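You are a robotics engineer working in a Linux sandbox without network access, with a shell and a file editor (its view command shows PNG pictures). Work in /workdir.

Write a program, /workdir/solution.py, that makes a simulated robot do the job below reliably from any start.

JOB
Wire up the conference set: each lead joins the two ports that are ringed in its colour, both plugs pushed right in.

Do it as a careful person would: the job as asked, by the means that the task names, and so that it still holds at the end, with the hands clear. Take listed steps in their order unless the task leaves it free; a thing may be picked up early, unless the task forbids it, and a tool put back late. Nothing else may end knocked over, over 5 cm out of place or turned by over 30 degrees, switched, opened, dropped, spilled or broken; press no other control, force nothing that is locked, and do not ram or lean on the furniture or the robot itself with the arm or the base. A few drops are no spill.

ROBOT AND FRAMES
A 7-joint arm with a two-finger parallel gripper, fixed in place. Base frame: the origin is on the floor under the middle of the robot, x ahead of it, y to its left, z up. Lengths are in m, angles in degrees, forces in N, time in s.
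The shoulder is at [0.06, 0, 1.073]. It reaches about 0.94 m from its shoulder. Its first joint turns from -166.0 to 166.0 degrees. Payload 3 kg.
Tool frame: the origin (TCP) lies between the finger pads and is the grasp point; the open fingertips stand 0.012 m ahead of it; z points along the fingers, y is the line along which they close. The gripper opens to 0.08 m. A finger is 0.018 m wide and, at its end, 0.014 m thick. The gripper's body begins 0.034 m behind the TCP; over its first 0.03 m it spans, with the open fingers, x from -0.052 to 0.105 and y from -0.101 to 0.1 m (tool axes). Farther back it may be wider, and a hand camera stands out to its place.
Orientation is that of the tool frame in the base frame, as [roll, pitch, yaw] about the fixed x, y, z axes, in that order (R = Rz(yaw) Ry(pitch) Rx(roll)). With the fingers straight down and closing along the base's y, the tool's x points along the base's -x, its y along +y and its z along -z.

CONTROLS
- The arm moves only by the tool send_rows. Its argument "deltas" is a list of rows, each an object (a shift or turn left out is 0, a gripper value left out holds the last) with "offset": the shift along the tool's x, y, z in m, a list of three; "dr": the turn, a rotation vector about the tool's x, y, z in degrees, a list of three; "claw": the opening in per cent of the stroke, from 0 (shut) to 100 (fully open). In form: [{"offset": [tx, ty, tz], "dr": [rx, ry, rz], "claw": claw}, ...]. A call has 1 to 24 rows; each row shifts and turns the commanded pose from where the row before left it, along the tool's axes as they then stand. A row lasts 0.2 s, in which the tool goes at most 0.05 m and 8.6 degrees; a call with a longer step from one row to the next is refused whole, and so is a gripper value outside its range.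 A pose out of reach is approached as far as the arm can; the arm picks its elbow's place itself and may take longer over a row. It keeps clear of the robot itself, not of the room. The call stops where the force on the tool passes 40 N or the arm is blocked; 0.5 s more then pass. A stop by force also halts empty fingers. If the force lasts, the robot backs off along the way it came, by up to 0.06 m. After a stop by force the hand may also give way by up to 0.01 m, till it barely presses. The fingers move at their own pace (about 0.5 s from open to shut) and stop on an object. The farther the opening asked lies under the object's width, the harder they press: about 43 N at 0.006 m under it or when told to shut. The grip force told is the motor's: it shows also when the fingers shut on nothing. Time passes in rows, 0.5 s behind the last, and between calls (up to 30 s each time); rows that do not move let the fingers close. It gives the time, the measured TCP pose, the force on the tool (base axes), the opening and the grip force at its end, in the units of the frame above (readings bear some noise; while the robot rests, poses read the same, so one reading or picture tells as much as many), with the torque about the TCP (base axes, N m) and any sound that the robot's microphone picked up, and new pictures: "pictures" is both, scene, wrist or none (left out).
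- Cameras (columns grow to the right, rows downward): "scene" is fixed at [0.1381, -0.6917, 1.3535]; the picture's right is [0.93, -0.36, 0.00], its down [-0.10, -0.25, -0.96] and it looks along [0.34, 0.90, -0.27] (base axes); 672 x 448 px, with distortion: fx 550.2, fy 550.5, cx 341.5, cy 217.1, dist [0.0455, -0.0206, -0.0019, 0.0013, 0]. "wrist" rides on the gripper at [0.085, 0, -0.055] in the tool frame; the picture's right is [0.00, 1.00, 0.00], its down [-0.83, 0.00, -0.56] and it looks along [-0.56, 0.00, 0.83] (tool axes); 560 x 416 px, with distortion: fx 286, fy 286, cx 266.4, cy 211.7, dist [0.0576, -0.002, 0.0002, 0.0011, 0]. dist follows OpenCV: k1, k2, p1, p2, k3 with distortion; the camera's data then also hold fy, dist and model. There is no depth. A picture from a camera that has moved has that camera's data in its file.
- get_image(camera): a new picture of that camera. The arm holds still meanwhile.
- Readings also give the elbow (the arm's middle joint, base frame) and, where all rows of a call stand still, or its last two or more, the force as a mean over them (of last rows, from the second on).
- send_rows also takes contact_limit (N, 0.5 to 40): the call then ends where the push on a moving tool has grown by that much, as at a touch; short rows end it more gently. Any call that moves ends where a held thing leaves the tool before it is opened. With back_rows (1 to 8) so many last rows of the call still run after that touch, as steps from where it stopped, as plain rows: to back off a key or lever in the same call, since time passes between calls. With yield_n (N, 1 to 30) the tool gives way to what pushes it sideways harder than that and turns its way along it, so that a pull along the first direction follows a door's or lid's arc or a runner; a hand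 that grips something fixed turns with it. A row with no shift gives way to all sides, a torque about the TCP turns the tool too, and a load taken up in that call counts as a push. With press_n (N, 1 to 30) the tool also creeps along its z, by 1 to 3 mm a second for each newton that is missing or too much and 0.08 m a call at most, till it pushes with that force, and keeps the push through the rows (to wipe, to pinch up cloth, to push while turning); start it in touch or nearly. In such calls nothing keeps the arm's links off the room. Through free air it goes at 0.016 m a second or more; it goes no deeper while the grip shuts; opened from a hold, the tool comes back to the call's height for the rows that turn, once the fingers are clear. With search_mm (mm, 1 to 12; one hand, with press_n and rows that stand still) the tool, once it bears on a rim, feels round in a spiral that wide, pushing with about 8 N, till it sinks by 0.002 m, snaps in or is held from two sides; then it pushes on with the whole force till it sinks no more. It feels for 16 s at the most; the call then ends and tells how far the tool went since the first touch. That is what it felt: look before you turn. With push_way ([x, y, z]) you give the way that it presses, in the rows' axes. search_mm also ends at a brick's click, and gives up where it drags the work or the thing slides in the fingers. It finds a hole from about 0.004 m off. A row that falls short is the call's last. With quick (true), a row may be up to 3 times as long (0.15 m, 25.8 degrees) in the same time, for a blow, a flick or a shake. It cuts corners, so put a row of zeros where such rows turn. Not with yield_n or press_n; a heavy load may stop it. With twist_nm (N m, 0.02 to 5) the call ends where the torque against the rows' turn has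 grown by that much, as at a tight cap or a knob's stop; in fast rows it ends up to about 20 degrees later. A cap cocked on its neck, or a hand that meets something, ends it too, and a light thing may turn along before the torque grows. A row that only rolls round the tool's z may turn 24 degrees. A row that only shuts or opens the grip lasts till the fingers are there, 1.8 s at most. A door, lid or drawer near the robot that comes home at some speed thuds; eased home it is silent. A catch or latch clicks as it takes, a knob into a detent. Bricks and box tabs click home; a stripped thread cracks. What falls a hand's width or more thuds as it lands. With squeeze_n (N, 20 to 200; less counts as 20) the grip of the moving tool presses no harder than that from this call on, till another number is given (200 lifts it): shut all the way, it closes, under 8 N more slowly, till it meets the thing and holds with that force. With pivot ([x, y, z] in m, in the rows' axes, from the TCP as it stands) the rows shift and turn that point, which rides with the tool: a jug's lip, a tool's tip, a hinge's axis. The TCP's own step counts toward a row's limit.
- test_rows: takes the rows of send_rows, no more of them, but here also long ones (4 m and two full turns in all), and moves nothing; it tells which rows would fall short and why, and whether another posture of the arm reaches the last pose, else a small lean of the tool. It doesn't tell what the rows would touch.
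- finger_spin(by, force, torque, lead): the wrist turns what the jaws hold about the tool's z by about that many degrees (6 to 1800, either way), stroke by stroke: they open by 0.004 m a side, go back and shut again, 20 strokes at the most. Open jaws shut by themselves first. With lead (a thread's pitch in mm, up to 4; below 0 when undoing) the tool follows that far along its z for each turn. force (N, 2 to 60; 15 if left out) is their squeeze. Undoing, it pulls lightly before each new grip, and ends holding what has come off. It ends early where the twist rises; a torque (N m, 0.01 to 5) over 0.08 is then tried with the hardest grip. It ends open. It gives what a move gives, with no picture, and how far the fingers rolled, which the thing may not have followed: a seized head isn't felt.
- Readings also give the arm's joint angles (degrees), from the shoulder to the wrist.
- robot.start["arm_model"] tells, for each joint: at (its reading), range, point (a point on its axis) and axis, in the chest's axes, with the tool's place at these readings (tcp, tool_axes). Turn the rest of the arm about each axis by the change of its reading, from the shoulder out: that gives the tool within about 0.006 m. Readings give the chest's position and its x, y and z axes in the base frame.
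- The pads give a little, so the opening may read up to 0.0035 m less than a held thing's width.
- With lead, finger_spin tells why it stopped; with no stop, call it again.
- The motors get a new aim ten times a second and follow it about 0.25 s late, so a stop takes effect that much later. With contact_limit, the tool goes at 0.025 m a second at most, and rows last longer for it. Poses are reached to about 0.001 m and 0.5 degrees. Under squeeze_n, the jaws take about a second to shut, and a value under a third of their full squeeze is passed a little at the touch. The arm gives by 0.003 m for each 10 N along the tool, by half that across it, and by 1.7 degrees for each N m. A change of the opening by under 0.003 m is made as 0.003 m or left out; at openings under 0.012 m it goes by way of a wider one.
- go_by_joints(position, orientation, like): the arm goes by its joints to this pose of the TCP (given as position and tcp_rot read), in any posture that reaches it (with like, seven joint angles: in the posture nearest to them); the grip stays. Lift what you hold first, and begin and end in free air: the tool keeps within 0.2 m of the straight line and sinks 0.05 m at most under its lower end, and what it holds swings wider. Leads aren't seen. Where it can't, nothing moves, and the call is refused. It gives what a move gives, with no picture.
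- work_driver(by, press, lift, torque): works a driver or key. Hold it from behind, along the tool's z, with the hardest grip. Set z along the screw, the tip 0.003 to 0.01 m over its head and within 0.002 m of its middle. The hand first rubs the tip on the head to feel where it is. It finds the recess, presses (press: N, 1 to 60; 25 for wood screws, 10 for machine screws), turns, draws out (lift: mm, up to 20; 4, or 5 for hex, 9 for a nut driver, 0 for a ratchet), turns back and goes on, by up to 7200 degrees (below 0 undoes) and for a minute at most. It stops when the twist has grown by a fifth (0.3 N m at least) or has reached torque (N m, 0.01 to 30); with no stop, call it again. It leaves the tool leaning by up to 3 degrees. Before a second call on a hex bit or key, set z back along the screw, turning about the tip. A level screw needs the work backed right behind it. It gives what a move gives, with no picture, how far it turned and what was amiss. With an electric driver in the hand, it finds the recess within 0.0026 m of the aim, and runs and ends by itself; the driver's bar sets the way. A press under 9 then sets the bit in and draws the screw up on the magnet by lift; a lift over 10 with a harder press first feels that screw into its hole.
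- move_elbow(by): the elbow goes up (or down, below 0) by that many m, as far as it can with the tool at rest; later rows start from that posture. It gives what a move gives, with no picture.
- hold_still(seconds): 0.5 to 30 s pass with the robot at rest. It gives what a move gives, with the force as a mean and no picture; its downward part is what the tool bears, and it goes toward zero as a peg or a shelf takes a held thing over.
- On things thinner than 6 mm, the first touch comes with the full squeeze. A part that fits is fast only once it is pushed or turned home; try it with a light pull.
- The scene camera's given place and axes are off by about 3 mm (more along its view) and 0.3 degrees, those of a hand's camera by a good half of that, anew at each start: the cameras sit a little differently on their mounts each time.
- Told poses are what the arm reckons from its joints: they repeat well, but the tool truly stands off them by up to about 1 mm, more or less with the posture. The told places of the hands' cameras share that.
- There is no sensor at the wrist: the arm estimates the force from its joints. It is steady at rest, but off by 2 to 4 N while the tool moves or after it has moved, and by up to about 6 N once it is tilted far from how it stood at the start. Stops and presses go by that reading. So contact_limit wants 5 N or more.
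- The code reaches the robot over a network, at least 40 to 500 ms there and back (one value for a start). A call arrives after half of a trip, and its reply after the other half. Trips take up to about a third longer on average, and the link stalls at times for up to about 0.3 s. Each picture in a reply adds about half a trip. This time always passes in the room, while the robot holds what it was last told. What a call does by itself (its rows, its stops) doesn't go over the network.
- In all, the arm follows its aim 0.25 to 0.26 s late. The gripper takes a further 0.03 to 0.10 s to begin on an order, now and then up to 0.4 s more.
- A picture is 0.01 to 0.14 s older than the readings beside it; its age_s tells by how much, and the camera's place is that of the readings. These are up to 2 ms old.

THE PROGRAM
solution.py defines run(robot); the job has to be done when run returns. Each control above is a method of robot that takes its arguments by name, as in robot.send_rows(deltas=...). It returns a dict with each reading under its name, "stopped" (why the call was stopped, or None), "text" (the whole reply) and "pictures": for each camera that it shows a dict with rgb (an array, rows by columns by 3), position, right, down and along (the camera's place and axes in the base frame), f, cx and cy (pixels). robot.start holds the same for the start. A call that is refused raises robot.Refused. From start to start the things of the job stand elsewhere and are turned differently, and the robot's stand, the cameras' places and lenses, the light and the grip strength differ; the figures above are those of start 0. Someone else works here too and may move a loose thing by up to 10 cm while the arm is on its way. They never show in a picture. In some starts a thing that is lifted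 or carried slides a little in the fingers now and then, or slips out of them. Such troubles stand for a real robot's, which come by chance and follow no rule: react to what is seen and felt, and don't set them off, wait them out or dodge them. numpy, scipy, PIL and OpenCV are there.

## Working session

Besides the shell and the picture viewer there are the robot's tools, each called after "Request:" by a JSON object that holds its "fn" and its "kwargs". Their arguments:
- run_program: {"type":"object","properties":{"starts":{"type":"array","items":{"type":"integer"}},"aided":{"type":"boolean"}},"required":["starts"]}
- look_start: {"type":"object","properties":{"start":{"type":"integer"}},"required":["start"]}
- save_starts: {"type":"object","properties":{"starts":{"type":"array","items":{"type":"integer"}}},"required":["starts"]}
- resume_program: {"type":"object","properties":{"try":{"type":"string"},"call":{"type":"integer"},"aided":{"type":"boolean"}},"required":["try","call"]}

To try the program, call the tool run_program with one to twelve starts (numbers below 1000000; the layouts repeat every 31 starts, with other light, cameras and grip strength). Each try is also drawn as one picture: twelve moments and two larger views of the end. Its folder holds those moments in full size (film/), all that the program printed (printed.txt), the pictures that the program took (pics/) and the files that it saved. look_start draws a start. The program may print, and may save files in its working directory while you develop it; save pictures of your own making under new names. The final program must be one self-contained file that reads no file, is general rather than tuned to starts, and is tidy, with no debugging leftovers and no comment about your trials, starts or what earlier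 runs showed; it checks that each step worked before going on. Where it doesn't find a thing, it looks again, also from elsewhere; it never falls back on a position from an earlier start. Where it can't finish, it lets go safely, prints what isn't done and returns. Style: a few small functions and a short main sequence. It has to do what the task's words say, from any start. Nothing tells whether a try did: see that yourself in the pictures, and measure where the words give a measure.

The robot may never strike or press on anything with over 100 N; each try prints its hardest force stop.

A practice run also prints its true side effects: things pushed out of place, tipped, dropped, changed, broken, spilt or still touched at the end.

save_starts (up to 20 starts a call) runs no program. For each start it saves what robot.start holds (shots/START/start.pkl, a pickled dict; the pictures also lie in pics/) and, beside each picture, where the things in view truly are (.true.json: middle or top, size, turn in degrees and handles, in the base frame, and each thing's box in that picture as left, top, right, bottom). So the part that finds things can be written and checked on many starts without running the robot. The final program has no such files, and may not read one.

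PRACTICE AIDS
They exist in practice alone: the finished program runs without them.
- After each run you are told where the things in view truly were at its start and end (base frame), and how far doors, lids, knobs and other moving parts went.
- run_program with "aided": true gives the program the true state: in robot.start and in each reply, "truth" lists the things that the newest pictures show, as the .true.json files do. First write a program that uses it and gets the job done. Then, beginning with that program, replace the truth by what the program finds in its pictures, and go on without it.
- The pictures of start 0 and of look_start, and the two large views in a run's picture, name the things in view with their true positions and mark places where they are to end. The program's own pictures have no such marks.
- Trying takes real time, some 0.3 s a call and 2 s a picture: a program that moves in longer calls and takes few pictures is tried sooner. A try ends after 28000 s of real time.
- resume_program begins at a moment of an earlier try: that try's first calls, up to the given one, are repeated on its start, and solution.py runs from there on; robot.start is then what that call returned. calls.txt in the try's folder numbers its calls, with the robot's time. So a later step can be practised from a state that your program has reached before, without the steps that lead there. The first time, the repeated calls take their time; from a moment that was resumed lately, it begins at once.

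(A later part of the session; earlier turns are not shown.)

View /workdir/viz/last10.png

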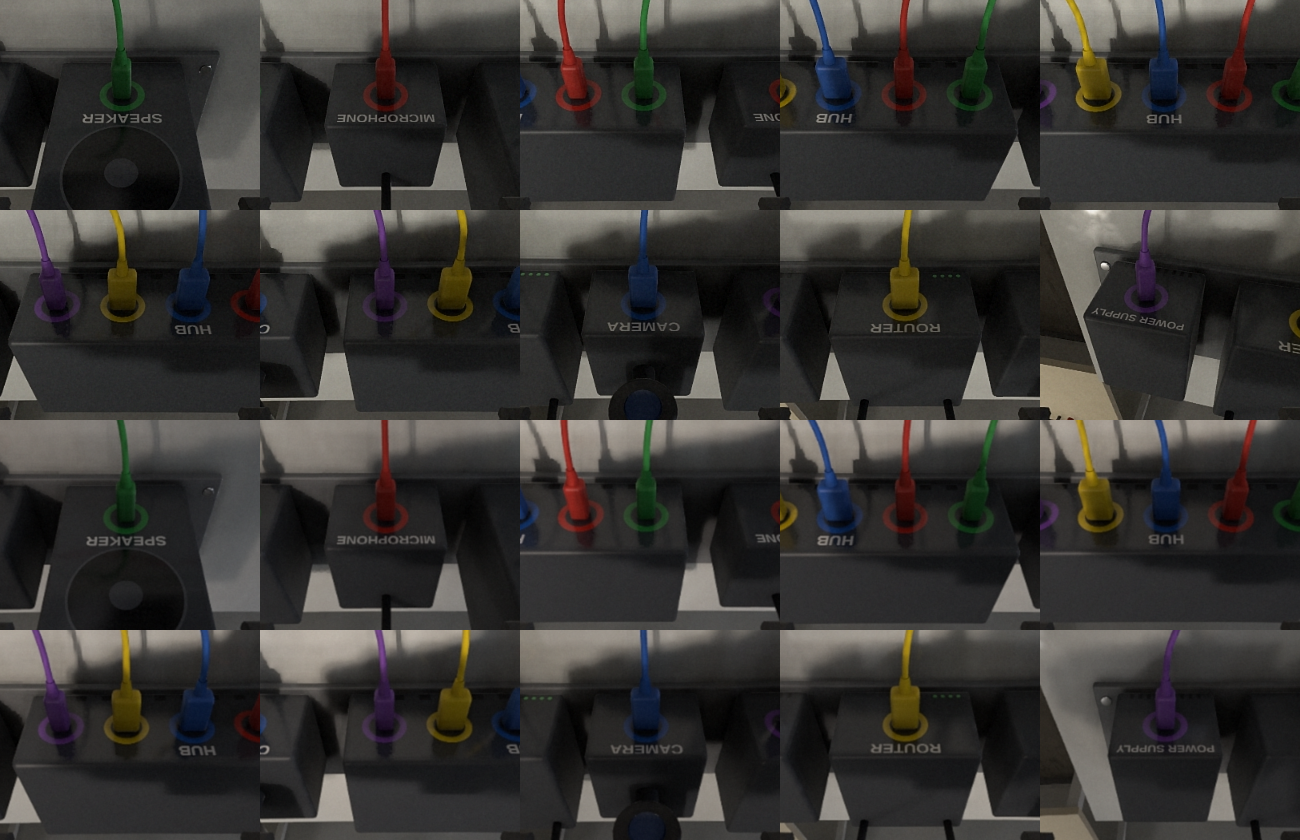

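Request:
{"fn": "run_program", "kwargs": {"starts": [138022,569747,153698,802658,102042,222877,576514,183421,283964,596656,50058,284608]}}

```text
start 138022: the program ran to its end; ended at 940 s after 457 calls; force stops 1, the hardest at 47 N; side effects: none; picture: runs/028_start138022/film.png
truly, at the start (base frame, m): green lead middle [0.244, 0.344, 0.928]; green plug middle [0.1, 0.517, 0.932], turned 40.0 degrees; green plug middle [0.388, 0.171, 0.932], turned -140.0 degrees; blue lead middle [0.598, -0.038, 0.929]; blue plug middle [0.468, 0.117, 0.932], turned 40.0 degrees; blue plug middle [0.728, -0.193, 0.932], turned -140.0 degrees; red lead middle [0.254, 0.417, 0.929]; red plug middle [0.137, 0.567, 0.932], turned 38.0 degrees; red plug middle [0.37, 0.267, 0.932], turned -142.0 degrees; yellow lead middle [0.601, 0.086, 0.928]; yellow plug middle [0.468, 0.277, 0.932], turned 42.0 degrees; yellow plug middle [0.723, -0.11, 0.932], turned -137.0 degrees; purple lead middle [0.515, 0.171, 0.929]; purple plug middle [0.326, 0.353, 0.932], turned 44.0 degrees; purple plug middle [0.713, -0.002, 0.932], turned -133.0 degrees; white cupboard right key middle [0.435, 0.064, 0.856], turned to 0.0 degrees (shut 0.0, open 90.0)
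truly, at the end (base frame, m): green lead middle [0.294, 0.35, 0.948]; green plug middle [0.295, 0.506, 0.974], turned -49.0 degrees; green plug middle [0.45, 0.331, 0.974], turned -49.0 degrees; blue lead middle [0.506, 0.12, 0.951]; blue plug middle [0.512, 0.257, 0.974], turned -48.0 degrees; blue plug middle [0.644, 0.108, 0.974], turned -49.0 degrees; red lead middle [0.356, 0.298, 0.952]; red plug middle [0.378, 0.413, 0.974], turned -49.0 degrees; red plug middle [0.482, 0.295, 0.974], turned -49.0 degrees; yellow lead middle [0.559, 0.052, 0.947]; yellow plug middle [0.545, 0.223, 0.974], turned -48.0 degrees; yellow plug middle [0.725, 0.019, 0.974], turned -49.0 degrees; purple lead middle [0.611, -0.01, 0.945]; purple plug middle [0.576, 0.186, 0.974], turned -48.0 degrees; purple plug middle [0.803, -0.072, 0.974], turned -49.0 degrees; white cupboard right key middle [0.435, 0.064, 0.856], turned to 0.0 degrees (shut 0.0, open 90.0)
truly, parts that move: white cupboard right key turns from 0 (shut) to 90 (open) degrees: 0 at the start, 0 to 0 on the way, 0 at the end; brown soil slides from 0 (shut) to 2 (open) mm: -0 at the start, -0 to -0 on the way, -0 at the end

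start 569747: the program ran to its end; ended at 895 s after 484 calls; force stops 0; side effects: none; picture: runs/028_start569747/film.png
truly, at the start (base frame, m): green lead middle [0.3, 0.445, 0.928]; green plug middle [0.195, 0.643, 0.932], turned 28.0 degrees; green plug middle [0.406, 0.246, 0.932], turned -152.0 degrees; blue lead middle [0.611, 0.006, 0.929]; blue plug middle [0.477, 0.158, 0.932], turned 41.0 degrees; blue plug middle [0.745, -0.146, 0.932], turned -139.0 degrees; red lead middle [0.249, 0.464, 0.93]; red plug middle [0.107, 0.591, 0.932], turned 48.0 degrees; red plug middle [0.391, 0.338, 0.933], turned -133.0 degrees; yellow lead middle [0.656, 0.066, 0.928]; yellow plug middle [0.499, 0.24, 0.932], turned 42.0 degrees; yellow plug middle [0.814, -0.107, 0.932], turned -138.0 degrees; purple lead middle [0.517, 0.262, 0.929]; purple plug middle [0.362, 0.474, 0.932], turned 38.0 degrees; purple plug middle [0.67, 0.048, 0.933], turned -144.0 degrees
truly, at the end (base frame, m): green lead middle [0.329, 0.386, 0.948]; green plug middle [0.331, 0.542, 0.974], turned -49.0 degrees; green plug middle [0.486, 0.366, 0.974], turned -49.0 degrees; blue lead middle [0.54, 0.154, 0.953]; blue plug middle [0.547, 0.293, 0.974], turned -48.0 degrees; blue plug middle [0.679, 0.143, 0.974], turned -49.0 degrees; red lead middle [0.391, 0.334, 0.952]; red plug middle [0.413, 0.448, 0.974], turned -48.0 degrees; red plug middle [0.517, 0.33, 0.974], turned -49.0 degrees; yellow lead middle [0.595, 0.087, 0.946]; yellow plug middle [0.581, 0.258, 0.974], turned -48.0 degrees; yellow plug middle [0.761, 0.054, 0.974], turned -49.0 degrees; purple lead middle [0.643, 0.025, 0.945]; purple plug middle [0.61, 0.22, 0.974], turned -48.0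 degrees; purple plug middle [0.838, -0.038, 0.974], turned -49.0 degrees; white cupboard right key middle [0.471, 0.099, 0.856], turned to 0.0 degrees (shut 0.0, open 90.0)
truly, parts that move: white cupboard right key turns from 0 (shut) to 90 (open) degrees: 0 at the start, 0 to 0 on the way, 0 at the end; brown soil slides from 0 (shut) to 2 (open) mm: -0 at the start, -0 to -0 on the way, -0 at the end

start 153698: the program ran to its end; ended at 828 s after 449 calls; force stops 0; side effects: none; picture: runs/028_start153698/film.png
truly, at the start (base frame, m): green lead middle [0.263, 0.426, 0.928]; green plug middle [0.113, 0.594, 0.932], turned 42.0 degrees; green plug middle [0.414, 0.259, 0.932], turned -138.0 degrees; blue lead middle [0.607, 0.025, 0.929]; blue plug middle [0.471, 0.174, 0.932], turned 42.0 degrees; blue plug middle [0.744, -0.124, 0.932], turned -138.0 degrees; red lead middle [0.289, 0.453, 0.929]; red plug middle [0.161, 0.593, 0.932], turned 43.0 degrees; red plug middle [0.418, 0.313, 0.932], turned -137.0 degrees; yellow lead middle [0.648, 0.094, 0.928]; yellow plug middle [0.493, 0.259, 0.932], turned 27.0 degrees; yellow plug middle [0.804, -0.076, 0.932], turned -147.0 degrees; purple lead middle [0.585, 0.178, 0.929]; purple plug middle [0.43, 0.386, 0.932], turned 42.0 degrees; purple plug middle [0.74, -0.026, 0.932], turned -129.0 degrees; small pot plant middle [0.101, 0.782, 1.035], turned 45.0 degrees
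truly, at the end (base frame, m): green lead middle [0.329, 0.385, 0.948]; green plug middle [0.331, 0.542, 0.974], turned -48.0 degrees; green plug middle [0.485, 0.366, 0.974], turned -49.0 degrees; blue lead middle [0.541, 0.155, 0.952]; blue plug middle [0.547, 0.293, 0.974], turned -48.0 degrees; blue plug middle [0.68, 0.143, 0.974], turned -49.0 degrees; red lead middle [0.391, 0.334, 0.952]; red plug middle [0.413, 0.448, 0.974], turned -49.0 degrees; red plug middle [0.517, 0.33, 0.974], turned -49.0 degrees; yellow lead middle [0.595, 0.088, 0.946]; yellow plug middle [0.581, 0.258, 0.974], turned -48.0 degrees; yellow plug middle [0.761, 0.054, 0.974], turned -49.0 degrees; purple lead middle [0.646, 0.026, 0.943]; purple plug middle [0.611, 0.221, 0.974], turned -49.0 degrees; purple plug middle [0.838, -0.037, 0.973], turned -50.0 degrees; white cupboard right key middle [0.471, 0.099, 0.856], turned to 0.0 degrees (shut 0.0, open 90.0)
truly, parts that move: white cupboard right key turns from 0 (shut) to 90 (open) degrees: 0 at the start, 0 to 0 on the way, 0 at the end

start 802658: the program ran to its end; ended at 866 s after 429 calls; force stops 0; side effects: none; picture: runs/028_start802658/film.png
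truly, at the start (base frame, m): green lead middle [0.368, 0.52, 0.929]; green plug middle [0.26, 0.717, 0.932], turned 29.0 degrees; green plug middle [0.479, 0.325, 0.932], turned -146.0 degrees; blue lead middle [0.682, 0.069, 0.929]; blue plug middle [0.558, 0.229, 0.932], turned 38.0 degrees; blue plug middle [0.807, -0.09, 0.932], turned -142.0 degrees; red lead middle [0.334, 0.525, 0.929]; red plug middle [0.207, 0.666, 0.932], turned 44.0 degrees; red plug middle [0.475, 0.4, 0.932], turned -125.0 degrees; yellow lead middle [0.721, 0.126, 0.928]; yellow plug middle [0.56, 0.296, 0.932], turned 44.0 degrees; yellow plug middle [0.883, -0.044, 0.932], turned -136.0 degrees; purple lead middle [0.616, 0.288, 0.928]; purple plug middle [0.432, 0.476, 0.932], turned 44.0 degrees; purple plug middle [0.8, 0.1, 0.932], turned -136.0 degrees
truly, at the end (base frame, m): green lead middle [0.399, 0.457, 0.948]; green plug middle [0.401, 0.612, 0.974], turned -48.0 degrees; green plug middle [0.556, 0.437, 0.974], turned -49.0 degrees; blue lead middle [0.611, 0.225, 0.953]; blue plug middle [0.618, 0.363, 0.974], turned -49.0 degrees; blue plug middle [0.75, 0.213, 0.974], turned -49.0 degrees; red lead middle [0.462, 0.4, 0.953]; red plug middle [0.484, 0.519, 0.974], turned -48.0 degrees; red plug middle [0.588, 0.401, 0.974], turned -48.0 degrees; yellow lead middle [0.665, 0.16, 0.947]; yellow plug middle [0.651, 0.329, 0.974], turned -49.0 degrees; yellow plug middle [0.831, 0.125, 0.974], turned -49.0 degrees; purple lead middle [0.717, 0.096, 0.944]; purple plug middle [0.682, 0.292, 0.974], turned -49.0 degrees; purple plug middle [0.909, 0.034, 0.973], turned -49.0 degrees; white cupboard right key middle [0.541, 0.17, 0.856], turned to 0.0 degrees (shut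 0.0, open 90.0)
truly, parts that move: white cupboard right key turns from 0 (shut) to 90 (open) degrees: 0 at the start, 0 to 0 on the way, 0 at the end

start 102042: the program ran to its end; ended at 990 s after 449 calls; force stops 2, the hardest at 44 N; side effects: none; picture: runs/028_start102042/film.png
truly, at the start (base frame, m): green lead middle [0.387, 0.347, 0.928]; green plug middle [0.237, 0.515, 0.932], turned 42.0 degrees; green plug middle [0.537, 0.18, 0.932], turned -138.0 degrees; blue lead middle [0.72, -0.027, 0.929]; blue plug middle [0.578, 0.118, 0.932], turned 44.0 degrees; blue plug middle [0.861, -0.172, 0.932], turned -136.0 degrees; red lead middle [0.381, 0.452, 0.929]; red plug middle [0.285, 0.616, 0.932], turned 30.0 degrees; red plug middle [0.477, 0.288, 0.932], turned -150.0 degrees; yellow lead middle [0.735, 0.038, 0.928]; yellow plug middle [0.581, 0.214, 0.932], turned 41.0 degrees; yellow plug middle [0.89, -0.139, 0.932], turned -139.0 degrees; purple lead middle [0.654, 0.187, 0.928]; purple plug middle [0.476, 0.381, 0.932], turned 43.0 degrees; purple plug middle [0.832, -0.006, 0.932], turned -137.0 degrees; small pot plant middle [0.207, 0.747, 1.035], turned 45.0 degrees
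truly, at the end (base frame, m): green lead middle [0.435, 0.35, 0.948]; green plug middle [0.437, 0.506, 0.974], turned -49.0 degrees; green plug middle [0.592, 0.331, 0.974], turned -49.0 degrees; blue lead middle [0.646, 0.119, 0.952]; blue plug middle [0.654, 0.257, 0.974], turned -48.0 degrees; blue plug middle [0.786, 0.107, 0.974], turned -49.0 degrees; red lead middle [0.497, 0.297, 0.951]; red plug middle [0.519, 0.412, 0.974], turned -49.0 degrees; red plug middle [0.623, 0.295, 0.974], turned -48.0 degrees; yellow lead middle [0.7, 0.055, 0.947]; yellow plug middle [0.687, 0.222, 0.974], turned -49.0 degrees; yellow plug middle [0.867, 0.019, 0.974], turned -49.0 degrees; purple lead middle [0.755, -0.013, 0.944]; purple plug middle [0.717, 0.185, 0.974], turned -48.0 degrees; purple plug middle [0.944, -0.073, 0.973], turned -50.0 degrees; white cupboard right key middle [0.577, 0.064, 0.856], turned to 0.0 degrees (shut 0.0, open 90.0)
truly, parts that move: white cupboard right key turns from 0 (shut) to 90 (open) degrees: 0 at the start, 0 to 0 on the way, 0 at the end; brown soil slides from 0 (shut) to 2 (open) mm: -0 at the start, -0 to -0 on the way, -0 at the end

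start 222877: the program ran to its end; ended at 870 s after 421 calls; force stops 0; side effects: none; picture: runs/028_start222877/film.png
truly, at the start (base frame, m): green lead middle [0.355, 0.378, 0.928]; green plug middle [0.2, 0.54, 0.932], turned 44.0 degrees; green plug middle [0.511, 0.215, 0.932], turned -136.0 degrees; blue lead middle [0.788, 0.007, 0.929]; blue plug middle [0.622, 0.118, 0.932], turned 49.0 degrees; blue plug middle [0.931, -0.127, 0.932], turned -148.0 degrees; red lead middle [0.392, 0.489, 0.929]; red plug middle [0.286, 0.647, 0.932], turned 33.0 degrees; red plug middle [0.497, 0.33, 0.932], turned -148.0 degrees; yellow lead middle [0.738, 0.033, 0.929]; yellow plug middle [0.6, 0.222, 0.934], turned 40.0 degrees; yellow plug middle [0.874, -0.158, 0.932], turned -140.0 degrees; purple lead middle [0.572, 0.224, 0.929]; purple plug middle [0.412, 0.432, 0.932], turned 37.0 degrees; purple plug middle [0.716, 0.005, 0.933], turned -157.0 degrees
truly, at the end (base frame, m): green lead middle [0.435, 0.35, 0.949]; green plug middle [0.437, 0.506, 0.974], turned -48.0 degrees; green plug middle [0.592, 0.331, 0.974], turned -49.0 degrees; blue lead middle [0.647, 0.119, 0.951]; blue plug middle [0.653, 0.257, 0.974], turned -49.0 degrees; blue plug middle [0.786, 0.107, 0.974], turned -49.0 degrees; red lead middle [0.498, 0.297, 0.951]; red plug middle [0.52, 0.413, 0.974], turned -49.0 degrees; red plug middle [0.624, 0.295, 0.974], turned -49.0 degrees; yellow lead middle [0.7, 0.052, 0.947]; yellow plug middle [0.687, 0.222, 0.974], turned -49.0 degrees; yellow plug middle [0.867, 0.019, 0.974], turned -49.0 degrees; purple lead middle [0.754, -0.011, 0.945]; purple plug middle [0.717, 0.185, 0.973], turned -48.0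 degrees; purple plug middle [0.945, -0.072, 0.974], turned -49.0 degrees; white cupboard right key middle [0.577, 0.064, 0.856], turned to 0.0 degrees (shut 0.0, open 90.0)
truly, parts that move: white cupboard right key turns from 0 (shut) to 90 (open) degrees: 0 at the start, 0 to 0 on the way, 0 at the end

start 576514: the program ran to its end; ended at 845 s after 455 calls; force stops 0; side effects: none; picture: runs/028_start576514/film.png
truly, at the start (base frame, m): green lead middle [0.265, 0.405, 0.93]; green plug middle [0.133, 0.584, 0.932], turned 32.0 degrees; green plug middle [0.418, 0.241, 0.932], turned -137.0 degrees; blue lead middle [0.604, 0.002, 0.929]; blue plug middle [0.478, 0.16, 0.932], turned 39.0 degrees; blue plug middle [0.731, -0.156, 0.932], turned -141.0 degrees; red lead middle [0.211, 0.439, 0.93]; red plug middle [0.086, 0.58, 0.932], turned 36.0 degrees; red plug middle [0.358, 0.322, 0.933], turned -121.0 degrees; yellow lead middle [0.648, 0.094, 0.928]; yellow plug middle [0.491, 0.268, 0.932], turned 42.0 degrees; yellow plug middle [0.805, -0.08, 0.932], turned -138.0 degrees; purple lead middle [0.495, 0.29, 0.929]; purple plug middle [0.332, 0.497, 0.932], turned 38.0 degrees; purple plug middle [0.655, 0.082, 0.933], turned -144.0 degrees
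truly, at the end (base frame, m): green lead middle [0.328, 0.386, 0.948]; green plug middle [0.331, 0.542, 0.974], turned -49.0 degrees; green plug middle [0.486, 0.366, 0.974], turned -49.0 degrees; blue lead middle [0.54, 0.155, 0.953]; blue plug middle [0.548, 0.292, 0.974], turned -48.0 degrees; blue plug middle [0.679, 0.143, 0.974], turned -50.0 degrees; red lead middle [0.392, 0.329, 0.953]; red plug middle [0.414, 0.448, 0.974], turned -49.0 degrees; red plug middle [0.517, 0.33, 0.974], turned -48.0 degrees; yellow lead middle [0.595, 0.087, 0.947]; yellow plug middle [0.581, 0.258, 0.974], turned -48.0 degrees; yellow plug middle [0.761, 0.054, 0.974], turned -49.0 degrees; purple lead middle [0.644, 0.026, 0.945]; purple plug middle [0.61, 0.22, 0.974], turned -49.0 degrees; purple plug middle [0.839, -0.037, 0.974], turned -49.0 degrees; white cupboard right key middle [0.471, 0.099, 0.856], turned to 0.0 degrees (shut 0.0, open 90.0)
truly, parts that move: white cupboard right key turns from 0 (shut) to 90 (open) degrees: 0 at the start, 0 to 0 on the way, 0 at the end

start 183421: the program ran to its end; ended at 880 s after 464 calls; force stops 0; side effects: none; picture: runs/028_start183421/film.png
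truly, at the start (base frame, m): green lead middle [0.286, 0.478, 0.928]; green plug middle [0.136, 0.645, 0.932], turned 42.0 degrees; green plug middle [0.436, 0.31, 0.932], turned -138.0 degrees; blue lead middle [0.606, 0.097, 0.929]; blue plug middle [0.474, 0.251, 0.932], turned 40.0 degrees; blue plug middle [0.737, -0.057, 0.932], turned -140.0 degrees; red lead middle [0.292, 0.592, 0.929]; red plug middle [0.201, 0.759, 0.932], turned 29.0 degrees; red plug middle [0.383, 0.425, 0.932], turned -151.0 degrees; yellow lead middle [0.642, 0.153, 0.928]; yellow plug middle [0.483, 0.325, 0.932], turned 43.0 degrees; yellow plug middle [0.801, -0.02, 0.932], turned -137.0 degrees; purple lead middle [0.521, 0.355, 0.928]; purple plug middle [0.348, 0.552, 0.932], turned 41.0 degrees; purple plug middle [0.694, 0.157, 0.932], turned -139.0 degrees; white cupboard right key middle [0.471, 0.17, 0.856], turned to 0.0 degrees (shut 0.0, open 90.0)
truly, at the end (base frame, m): green lead middle [0.329, 0.456, 0.948]; green plug middle [0.331, 0.612, 0.974], turned -49.0 degrees; green plug middle [0.486, 0.437, 0.974], turned -49.0 degrees; blue lead middle [0.541, 0.225, 0.952]; blue plug middle [0.547, 0.363, 0.974], turned -48.0 degrees; blue plug middle [0.68, 0.213, 0.974], turned -49.0 degrees; red lead middle [0.39, 0.404, 0.951]; red plug middle [0.414, 0.519, 0.974], turned -49.0 degrees; red plug middle [0.516, 0.4, 0.974], turned -48.0 degrees; yellow lead middle [0.594, 0.16, 0.947]; yellow plug middle [0.581, 0.329, 0.974], turned -48.0 degrees; yellow plug middle [0.761, 0.125, 0.975], turned -49.0 degrees; purple lead middle [0.645, 0.096, 0.944]; purple plug middle [0.611, 0.292, 0.974], turned -49.0 degrees; purple plug middle [0.838, 0.034, 0.973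], turned -49.0 degrees; white cupboard right key middle [0.471, 0.17, 0.856], turned to 0.0 degrees (shut 0.0, open 90.0)
truly, parts that move: white cupboard right key turns from 0 (shut) to 90 (open) degrees: 0 at the start, 0 to 0 on the way, 0 at the end

start 283964: the program ran to its end; ended at 893 s after 482 calls; force stops 1, the hardest at 41 N; side effects: none; picture: runs/028_start283964/film.png
truly, at the start (base frame, m): green lead middle [0.342, 0.334, 0.928]; green plug middle [0.2, 0.509, 0.932], turned 39.0 degrees; green plug middle [0.483, 0.159, 0.932], turned -141.0 degrees; blue lead middle [0.702, -0.081, 0.929]; blue plug middle [0.568, 0.071, 0.932], turned 41.0 degrees; blue plug middle [0.836, -0.233, 0.932], turned -139.0 degrees; red lead middle [0.372, 0.398, 0.929]; red plug middle [0.255, 0.547, 0.932], turned 38.0 degrees; red plug middle [0.49, 0.248, 0.932], turned -142.0 degrees; yellow lead middle [0.733, -0.035, 0.928]; yellow plug middle [0.579, 0.141, 0.932], turned 41.0 degrees; yellow plug middle [0.887, -0.212, 0.932], turned -139.0 degrees; purple lead middle [0.697, 0.076, 0.928]; purple plug middle [0.54, 0.287, 0.932], turned 37.0 degrees; purple plug middle [0.854, -0.135, 0.932], turned -143.0 degrees; white cupboard right key middle [0.577, -0.007, 0.856], turned to 0.0 degrees (shut 0.0, open 90.0)
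truly, at the end (base frame, m): green lead middle [0.435, 0.279, 0.949]; green plug middle [0.437, 0.436, 0.974], turned -49.0 degrees; green plug middle [0.592, 0.26, 0.974], turned -49.0 degrees; blue lead middle [0.647, 0.048, 0.953]; blue plug middle [0.654, 0.186, 0.974], turned -49.0 degrees; blue plug middle [0.786, 0.036, 0.975], turned -49.0 degrees; red lead middle [0.498, 0.225, 0.951]; red plug middle [0.52, 0.342, 0.974], turned -49.0 degrees; red plug middle [0.624, 0.224, 0.974], turned -49.0 degrees; yellow lead middle [0.7, -0.017, 0.947]; yellow plug middle [0.687, 0.152, 0.974], turned -48.0 degrees; yellow plug middle [0.867, -0.052, 0.974], turned -48.0 degrees; purple lead middle [0.751, -0.083, 0.944]; purple plug middle [0.717, 0.115, 0.974], turned -48.0 degrees; purple plug middle [0.943, -0.144, 0.973], turned -51.0 degrees; small pot plant middle [0.207, 0.676, 1.035], turned 45.0 degrees
truly, parts that move: white cupboard right key turns from 0 (shut) to 90 (open) degrees: 0 at the start, 0 to 0 on the way, 0 at the end

start 596656: the program ran to its end; ended at 915 s after 511 calls; force stops 1, the hardest at 40 N; side effects: none; picture: runs/028_start596656/film.png
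truly, at the start (base frame, m): green lead middle [0.364, 0.392, 0.928]; green plug middle [0.177, 0.517, 0.932], turned 56.0 degrees; green plug middle [0.55, 0.266, 0.932], turned -124.0 degrees; blue lead middle [0.736, -0.102, 0.929]; blue plug middle [0.599, 0.047, 0.932], turned 43.0 degrees; blue plug middle [0.873, -0.251, 0.932], turned -137.0 degrees; red lead middle [0.413, 0.399, 0.93]; red plug middle [0.286, 0.516, 0.932], turned 77.0 degrees; red plug middle [0.491, 0.234, 0.932], turned -145.0 degrees; yellow lead middle [0.781, -0.042, 0.928]; yellow plug middle [0.617, 0.125, 0.932], turned 45.0 degrees; yellow plug middle [0.946, -0.209, 0.932], turned -135.0 degrees; purple lead middle [0.642, 0.12, 0.928]; purple plug middle [0.458, 0.307, 0.932], turned 44.0 degrees; purple plug middle [0.826, -0.068, 0.932], turned -136.0 degrees
truly, at the end (base frame, m): green lead middle [0.435, 0.279, 0.949]; green plug middle [0.437, 0.436, 0.974], turned -48.0 degrees; green plug middle [0.592, 0.26, 0.974], turned -49.0 degrees; blue lead middle [0.647, 0.048, 0.953]; blue plug middle [0.654, 0.187, 0.974], turned -48.0 degrees; blue plug middle [0.786, 0.037, 0.974], turned -49.0 degrees; red lead middle [0.498, 0.225, 0.952]; red plug middle [0.52, 0.342, 0.974], turned -48.0 degrees; red plug middle [0.623, 0.224, 0.974], turned -49.0 degrees; yellow lead middle [0.7, -0.017, 0.946]; yellow plug middle [0.687, 0.152, 0.974], turned -49.0 degrees; yellow plug middle [0.867, -0.052, 0.974], turned -48.0 degrees; purple lead middle [0.752, -0.082, 0.946]; purple plug middle [0.717, 0.115, 0.974], turned -48.0 degrees; purple plug middle [0.945, -0.143, 0.974], turned -49.0 degrees; white cupboard right key middle [0.577, -0.007, 0.856], turned to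 0.0 degrees (shut 0.0, open 90.0)
truly, parts that move: white cupboard right key turns from 0 (shut) to 90 (open) degrees: 0 at the start, 0 to 0 on the way, 0 at the end

start 50058: the program ran to its end; ended at 835 s after 443 calls; force stops 1, the hardest at 40 N; side effects: none; picture: runs/028_start50058/film.png
truly, at the start (base frame, m): green lead middle [0.333, 0.487, 0.928]; green plug middle [0.189, 0.659, 0.932], turned 40.0 degrees; green plug middle [0.478, 0.314, 0.932], turned -140.0 degrees; blue lead middle [0.688, 0.065, 0.929]; blue plug middle [0.554, 0.216, 0.932], turned 42.0 degrees; blue plug middle [0.823, -0.087, 0.932], turned -138.0 degrees; red lead middle [0.347, 0.601, 0.929]; red plug middle [0.254, 0.767, 0.932], turned 29.0 degrees; red plug middle [0.44, 0.436, 0.932], turned -151.0 degrees; yellow lead middle [0.629, 0.223, 0.929]; yellow plug middle [0.548, 0.431, 0.933], turned 8.0 degrees; yellow plug middle [0.791, 0.061, 0.932], turned -128.0 degrees; purple lead middle [0.572, 0.369, 0.928]; purple plug middle [0.401, 0.567, 0.932], turned 41.0 degrees; purple plug middle [0.741, 0.17, 0.932], turned -141.0 degrees
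truly, at the end (base frame, m): green lead middle [0.4, 0.456, 0.949]; green plug middle [0.401, 0.613, 0.974], turned -49.0 degrees; green plug middle [0.556, 0.437, 0.974], turned -49.0 degrees; blue lead middle [0.611, 0.226, 0.953]; blue plug middle [0.618, 0.363, 0.974], turned -49.0 degrees; blue plug middle [0.751, 0.213, 0.974], turned -49.0 degrees; red lead middle [0.462, 0.404, 0.952]; red plug middle [0.484, 0.519, 0.974], turned -49.0 degrees; red plug middle [0.588, 0.401, 0.974], turned -49.0 degrees; yellow lead middle [0.664, 0.161, 0.948]; yellow plug middle [0.651, 0.329, 0.974], turned -49.0 degrees; yellow plug middle [0.831, 0.125, 0.974], turned -49.0 degrees; purple lead middle [0.71, 0.12, 0.957]; purple plug middle [0.682, 0.291, 0.973], turned -48.0 degrees; purple plug middle [0.908, 0.034, 0.974], turned -51.0 degrees; white cupboard right key middle [0.541, 0.17, 0.856], turned to 0.0 degrees (shut 0.0, open 90.0)
truly, parts that move: white cupboard right key turns from 0 (shut) to 90 (open) degrees: 0 at the start, 0 to 0 on the way, 0 at the end

start 284608: the program ran to its end; ended at 835 s after 405 calls; force stops 0; side effects: none; picture: runs/028_start284608/film.png
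truly, at the start (base frame, m): green lead middle [0.297, 0.521, 0.928]; green plug middle [0.15, 0.691, 0.932], turned 41.0 degrees; green plug middle [0.445, 0.351, 0.932], turned -139.0 degrees; blue lead middle [0.663, 0.098, 0.929]; blue plug middle [0.518, 0.239, 0.932], turned 46.0 degrees; blue plug middle [0.808, -0.044, 0.932], turned -134.0 degrees; red lead middle [0.337, 0.594, 0.929]; red plug middle [0.254, 0.764, 0.932], turned 30.0 degrees; red plug middle [0.377, 0.412, 0.937], turned -179.0 degrees; yellow lead middle [0.665, 0.169, 0.928]; yellow plug middle [0.505, 0.34, 0.932], turned 43.0 degrees; yellow plug middle [0.825, -0.003, 0.932], turned -137.0 degrees; purple lead middle [0.563, 0.312, 0.929]; purple plug middle [0.359, 0.475, 0.935], turned 56.0 degrees; purple plug middle [0.751, 0.128, 0.932], turned -136.0 degrees
truly, at the end (base frame, m): green lead middle [0.364, 0.492, 0.949]; green plug middle [0.366, 0.648, 0.974], turned -49.0 degrees; green plug middle [0.521, 0.472, 0.974], turned -49.0 degrees; blue lead middle [0.576, 0.26, 0.953]; blue plug middle [0.583, 0.399, 0.974], turned -48.0 degrees; blue plug middle [0.715, 0.249, 0.974], turned -49.0 degrees; red lead middle [0.43, 0.434, 0.95]; red plug middle [0.449, 0.554, 0.974], turned -49.0 degrees; red plug middle [0.553, 0.436, 0.974], turned -49.0 degrees; yellow lead middle [0.63, 0.194, 0.946]; yellow plug middle [0.616, 0.364, 0.974], turned -48.0 degrees; yellow plug middle [0.796, 0.16, 0.974], turned -48.0 degrees; purple lead middle [0.677, 0.135, 0.945]; purple plug middle [0.645, 0.326, 0.974], turned -49.0 degrees; purple plug middle [0.874, 0.069, 0.974], turned -49.0 degrees; white cupboard right key middle [0.506, 0.205, 0.856], turned to 0.0 degrees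 (shut 0.0, open 90.0)
truly, parts that move: white cupboard right key turns from 0 (shut) to 90 (open) degrees: 0 at the start, 0 to 0 on the way, 0 at the end; brown soil slides from 0 (shut) to 2 (open) mm: -0 at the start, -0 to -0 on the way, -0 at the end
```

View /workdir/runs/028_start50058/film.png

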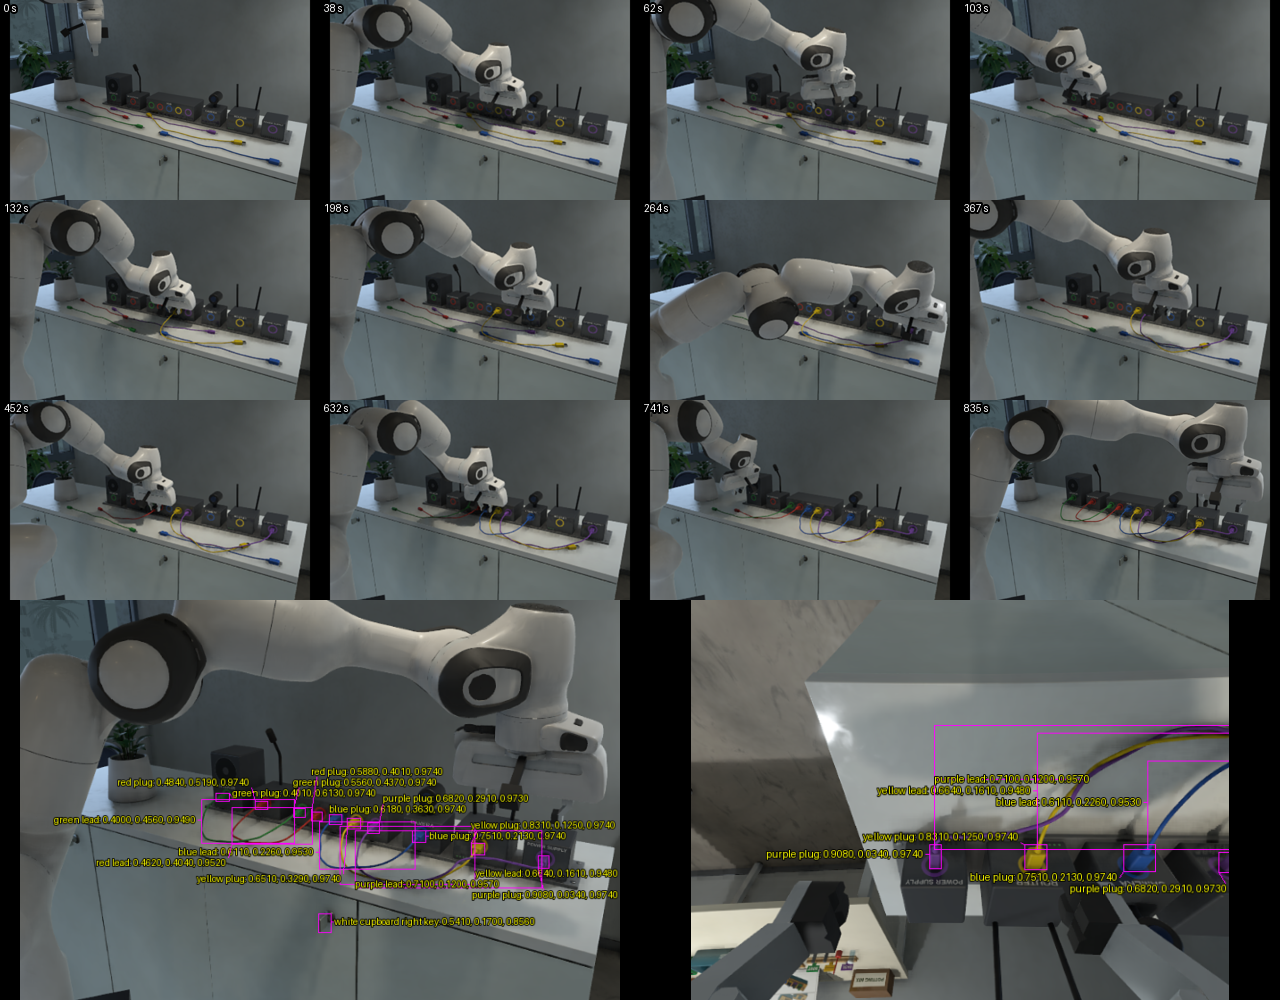

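```bash
cd /workdir; for d in runs/028_*; do printf "%s " $(wc -c < $d/printed.txt); done; echo; cat dev/p/z_dbg.py; ls runs/025_start432; grep -n -i "seated\|gap" runs/025_start432/log.txt | tail -14 | cut -c1-220
```

```text
0 0 0 0 0 0 0 0 0 0 0 0 


# ======== development logging
import time as _t, pickle as _pk
_L=open('log.txt','w');_N=[0];_H=[None]
def _log(*a): print(*a,file=_L,flush=True)
def _m(p): return '('+' '.join('%.1f'%(x*1e3) for x in p)+')'
def _a(p): return '['+' '.join('%.1f'%x for x in p)+']'
_HOP=open('hops.txt','w');_TR=open('truth.txt','w');_CAP=1100;_TCAP=3000;_T0=_t.time()
class _Stop(Exception): pass
class _Rob:
    def __init__(s,r): s._r=r;s.n=0;s.truth=None
    def __getattr__(s,k):
        f=getattr(s._r,k)
        if k in('start','Refused'): return f
        def g(**kw):
            if s.n>_CAP or _t.time()-_T0>_TCAP: raise _Stop()
            q0=vars(s).get('q',[0]*7);t0=vars(s).get('t',0)
            try: r=f(**kw)
            except s._r.Refused as e:
                _log('  REFUSED #%d'%s.n,k,_a(q0),str(e)[:200]);raise
            s.n+=1
            if 'joint angles' in r: s.q=r['joint angles'];s.t=r['clock']
            if k=='go_by_joints': print('#%d'%s.n,_a(q0),_a(s.q),'%.1fs'%(s.t-t0),_m(np.array(r['position'])-kw['position']),r['stopped'],file=_HOP,flush=True)
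            if r.get('truth') is not None: s.truth=r['truth']
            if k=='get_image' and s.truth and s.n>30:
                h=_H[0];print('#%d'%s.n,' '.join(q['name'][0]+'(%.0f %.0f %.0f)'%tuple((np.array(q['centre'])-h.origin)@h.axes*1e3) for q in s.truth if q['name'].endswith(' plug')),file=_TR,flush=True)
            if k=='move_elbow': _log('  ELBOW #%d'%s.n,kw,'from',s.el,'to',r['elbow'],_a(r['joint angles']),r['stopped'])
            if 'joint angles' in r and abs(r['joint angles'][2])>100: s.fl=vars(s).get('fl',0)+1
            if 'elbow' in r: s.el=r['elbow'];s.low=min(getattr(s,'lo',9) if 'lo' in vars(s) else 9,s.el[2]);s.lo=s.low
            if k=='send_rows':
                o={a:b for a,b in kw.items() if a not in('deltas','push_way')};h=_H[0]
                if h and(o or r['stopped'] or r.get('heard')):
                    p=(np.array(r['position'])-h.origin)@h.axes
                    _log('     #%d'%s.n,o,_m(p),'F',_a(np.array(r['force'])@h.axes),'op %.1f'%(r['opening']*1e3),r.get('heard',''),(r['stopped'] or '')[:110],r.get('the tool went since the first touch',''))
            return r
        return g
def _true(colour,c):
    h=_H[0];best=None
    for q in (h.robot.truth or []):
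        if q['name']==colour+' plug':
            yw=q['yaw']-angles_of(h.axes)[2];pt=90-q['tilt'];a=turned([pt,0,yw])[:,1]
            ce=(np.array(q['centre'])-h.origin)@h.axes+a*(0.005-KINDS[colour].tip/2)
            if best is None or norm(ce-c)<norm(best[0]-c): best=(ce,pt,(yw+180)%360-180)
    return '' if best is None else 'TRUE-est %s pitch %d yaw %.0f'%(_m(best[0]-c),best[1],best[2])
_COL={1:(0,0,255),2:(0,200,200),3:(0,200,0),4:(255,80,0),5:(255,0,200)}
_S={}
def _draw(tag,pos,rot,half,stroke=None):
    patch,plug=_S['patch'],_S['plug'];x=plug.centre[0];K=1400
    px=lambda p:((np.atleast_2d(p)[:,:2]-[x-.13,0.02])*[K,-K]).astype(np.int32)
    im=np.full((int(.235*K),int(.26*K),3),255,np.uint8);cv2.line(im,(0,28),(999,28),(0,0,0),1)
    for b in patch.cables:
        c=_COL[int(b[4])];cv2.circle(im,tuple(map(int,px(b)[0])),max(1,int(b[3]*K)),c if b[2]<0.004 else tuple(int(a*.55) for a in c) if b[2]<0.012 else tuple(int(a*.35+160) for a in c),-1)
    for p in patch.plugs:
        for i,sh in enumerate(p.shapes()): cv2.fillConvexPoly(im,cv2.convexHull(px(sh)),_COL[LABELS[p.colour]] if i<2 else (150,150,150))
    if pos is not None:
        for sg in(-1,1):
            q=pos+np.array([[a,sg*b,0.012] for a in(-.009,.009) for b in(half,half+.014)])@rot.T
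            cv2.polylines(im,[cv2.convexHull(px(q))],True,(0,0,0),1)
        if stroke is not None: cv2.arrowedLine(im,tuple(map(int,px(pos)[0])),tuple(map(int,px(pos+stroke)[0])),(0,0,0),1)
    cv2.putText(im,'%d #%d %s %s'%(_N[0],_H[0].robot.n,plug.colour,tag),(3,16),0,0.5,(0,0,0),1)
    cv2.rectangle(im,(0,0),im.shape[1::-1],(0,0,0),1)
    cv2.imwrite('plan_%03d.png'%_N[0],im);_N[0]+=1
def _wrap(owner,name,after=None,before=None):
    f=owner[name] if isinstance(owner,dict) else getattr(owner,name)
    def g(*a,**k):
        if before: before(*a,**k)
        r=f(*a,**k)
        if after: after(r,*a,**k)
        return r
    owner.__setitem__(name,g) if isinstance(owner,dict) else setattr(owner,name,g)
_G=globals()
_wrap(Hand,'__init__',lambda r,h,rb:_H.__setitem__(0,h))
def _ports(r,h):
    _log('frame',h.origin.round(4),_a(angles_of(h.axes)),'mount',_m(h.mount[:3]),_a(np.degrees(h.mount[3:])),'#',h.robot.n)
    _log(' '.join('%s%s%s'%(p.colour[0],_m(p.centre),_a(p.angles[:2])) for p in sorted(r,key=lambda p:p.centre[0])))
    _pk.dump(dict(origin=h.origin,axes=h.axes,mount=h.mount,ports=[vars(p) for p in r]),open('frame.pkl','wb'))
_wrap(_G,'measure_ports',_ports)
_wrap(Job,'connect',lambda r,j,p,*a:_log('== result',p,p.filled),lambda j,p,*a:_log('== connect',p,a[0],'FIRST'*(len(a)>1),'#%d t%.0f'%(j.hand.robot.n,j.hand.reply['clock'])))
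def _loc(r,j,p):
    plug,patch=r
    if plug is None: _log('  NOT FOUND',[c[0]+_m(x[:2]) for c,x in j.spots]);return
    _S.update(plug=plug,patch=patch);_log('  found #%d'%j.hand.robot.n,_m(plug.centre),_a(angles_of(plug.axes)),_true(plug.colour,plug.centre))
_wrap(Job,'locate',_loc)
_wrap(_G,'plan_nudge',None,lambda h,patch,plug,*a:(_S.get('plug') is plug or _log('  CLEAR',plug.colour,_m(plug.centre)),_S.update(plug=plug,patch=patch)))
_wrap(_G,'see_seated',lambda r,h,p:_log('  seated',p,r and _m(r.front-p.centre),'' if p.filled==(r is not None and r.front[1]>-SEATED_GAP) else 'CHANGED'))
def _pg(r,h,plug,port,ar,*w):
    if not w: _log('  grasp',r and 'cost %.2f open %.0f at %s %s'%(r.cost,r.opening*1e3,_m(r.position),_a(r.angles)))
_wrap(_G,'plan_grasp',_pg)
def _pn(r,*a):
    _log('  nudge',r and 'cost %.2f %s tilt %d at %s by %s'%(r.cost,'drag' if r.pressing else 'PEEL' if r.opening else 'hook',r.angles[0],_m(r.position),_m(r.stroke)),'plan',_N[0])
    _draw('nudge %.1f'%r.cost,r.position,attitude(r.angles),r.opening/2,r.stroke) if r else _draw('stuck',None,None,0)
_wrap(_G,'plan_nudge',_pn)
_wrap(_G,'make_nudge',lambda r,h,n:n.blocked and _log('  BLOCKED'))
_wrap(_G,'take',lambda r,h,p,g:_log('  pick_up',r,'op %.1f'%(h.reply['opening']*1e3),'plan',_N[0]-1),lambda h,p,g:_draw('grasp %.1f'%g.cost,g.position,attitude(g.angles),g.opening/2))
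def _fp(r,views,guess,slack,**k):
    if len(views)==1: _log('    fit #%d'%_H[0].robot.n,'d',_m(guess.own(r.centre)),_a(angles_of(guess.axes.T@r.axes)),'match %.2f'%r.match,'pitch %.1f'%angles_of(r.axes)[0],_true(r.colour,r.centre))
_wrap(_G,'fit_plug',_fp)
_wrap(Hand,'travel',lambda r,h,p,a,*x,**k:r or _log('  TRAVEL SHORT',_m(h.position-p),_a(h.angles-a),'to',_m(p),_a(a),_a(h.reply['joint angles'])))
_wrap(Hand,'look',lambda r,h:_S.__setitem__('view',r))
def _mh(r,h,held):
    _S['k']=_S.get('k',0)+1
    g=h.position+h.rotation@held.centre
    _log('    held','NONE' if r is None else 'same' if r.axes is held.axes else 'CORRECTED',_true(held.colour,g),'nominal pitch %.1f'%angles_of(h.rotation@held.axes)[0],'sample',_S['k'])
    p=dict(_S['view'].picture)
    _pk.dump(dict(pic=p,origin=h.origin,axes=h.axes,mount=h.mount,pos=h.position,rot=h.rotation,held=vars(held),truth=h.robot.truth,n=h.robot.n),open('held_%03d.pkl'%_S['k'],'wb'))
_wrap(_G,'measure_held',_mh)
def _pi(r,h,held,port,*a): _log('  push_in',r,'tip',_m(h.position+h.rotation@held.front-port.centre+held.kind.tip*AHEAD),h.sounds)
_wrap(_G,'push_in',_pi,lambda h,held,port,*a:_log('  start tip',_m(h.position+h.rotation@held.front-port.centre+held.kind.tip*AHEAD),_a(angles_of(h.rotation@held.axes))))
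_run=run
def run(robot):
    import traceback
    t=_t.time()
    try: _run(_Rob(robot))
    except _Stop: _log('CAPPED')
    except Exception:
        _log(traceback.format_exc());raise
    _log('END calls',_H[0].robot.n,'real %.0f'%(_t.time()-t),'clock %.0f'%_H[0].reply['clock'],'elbow',vars(_H[0].robot).get('lo'),'flipped',vars(_H[0].robot).get('fl'),'from',_t.strftime('%H:%M:%S',_t.gmtime(t)))
calls.txt
film
film.png
frame.pkl
held_001.pkl
held_002.pkl
held_003.pkl
held_004.pkl
held_005.pkl
held_006.pkl
held_007.pkl
held_008.pkl
held_009.pkl
held_010.pkl
log.txt
pics
plan_000.png
plan_001.png
plan_002.png
plan_003.png
plan_004.png
plan_005.png
plan_006.png
plan_007.png
plan_008.png
plan_009.png
plan_010.png
plan_011.png
plan_012.png
plan_013.png
plan_014.png
printed.txt
solution.py
truth.txt
199:  seated the green port of its device (0.3 -1.0 0.1) 
201:  seated the red port of its device (-0.1 -1.0 0.1) 
203:  seated the green port of the hub (-0.0 -1.4 0.1) 
205:  seated the red port of the hub (-0.1 -0.9 0.1) 
207:  seated the blue port of the hub (0.2 -0.7 0.1) 
209:  seated the yellow port of the hub (0.5 -0.7 0.2) 
211:  seated the purple port of the hub (-0.1 -1.0 0.2) 
213:  seated the blue port of its device (0.3 -0.3 0.2) 
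215:  seated the yellow port of its device (0.5 0.1 0.2) 
217:  seated the purple port of its device (0.0 -0.4 0.1) 
```

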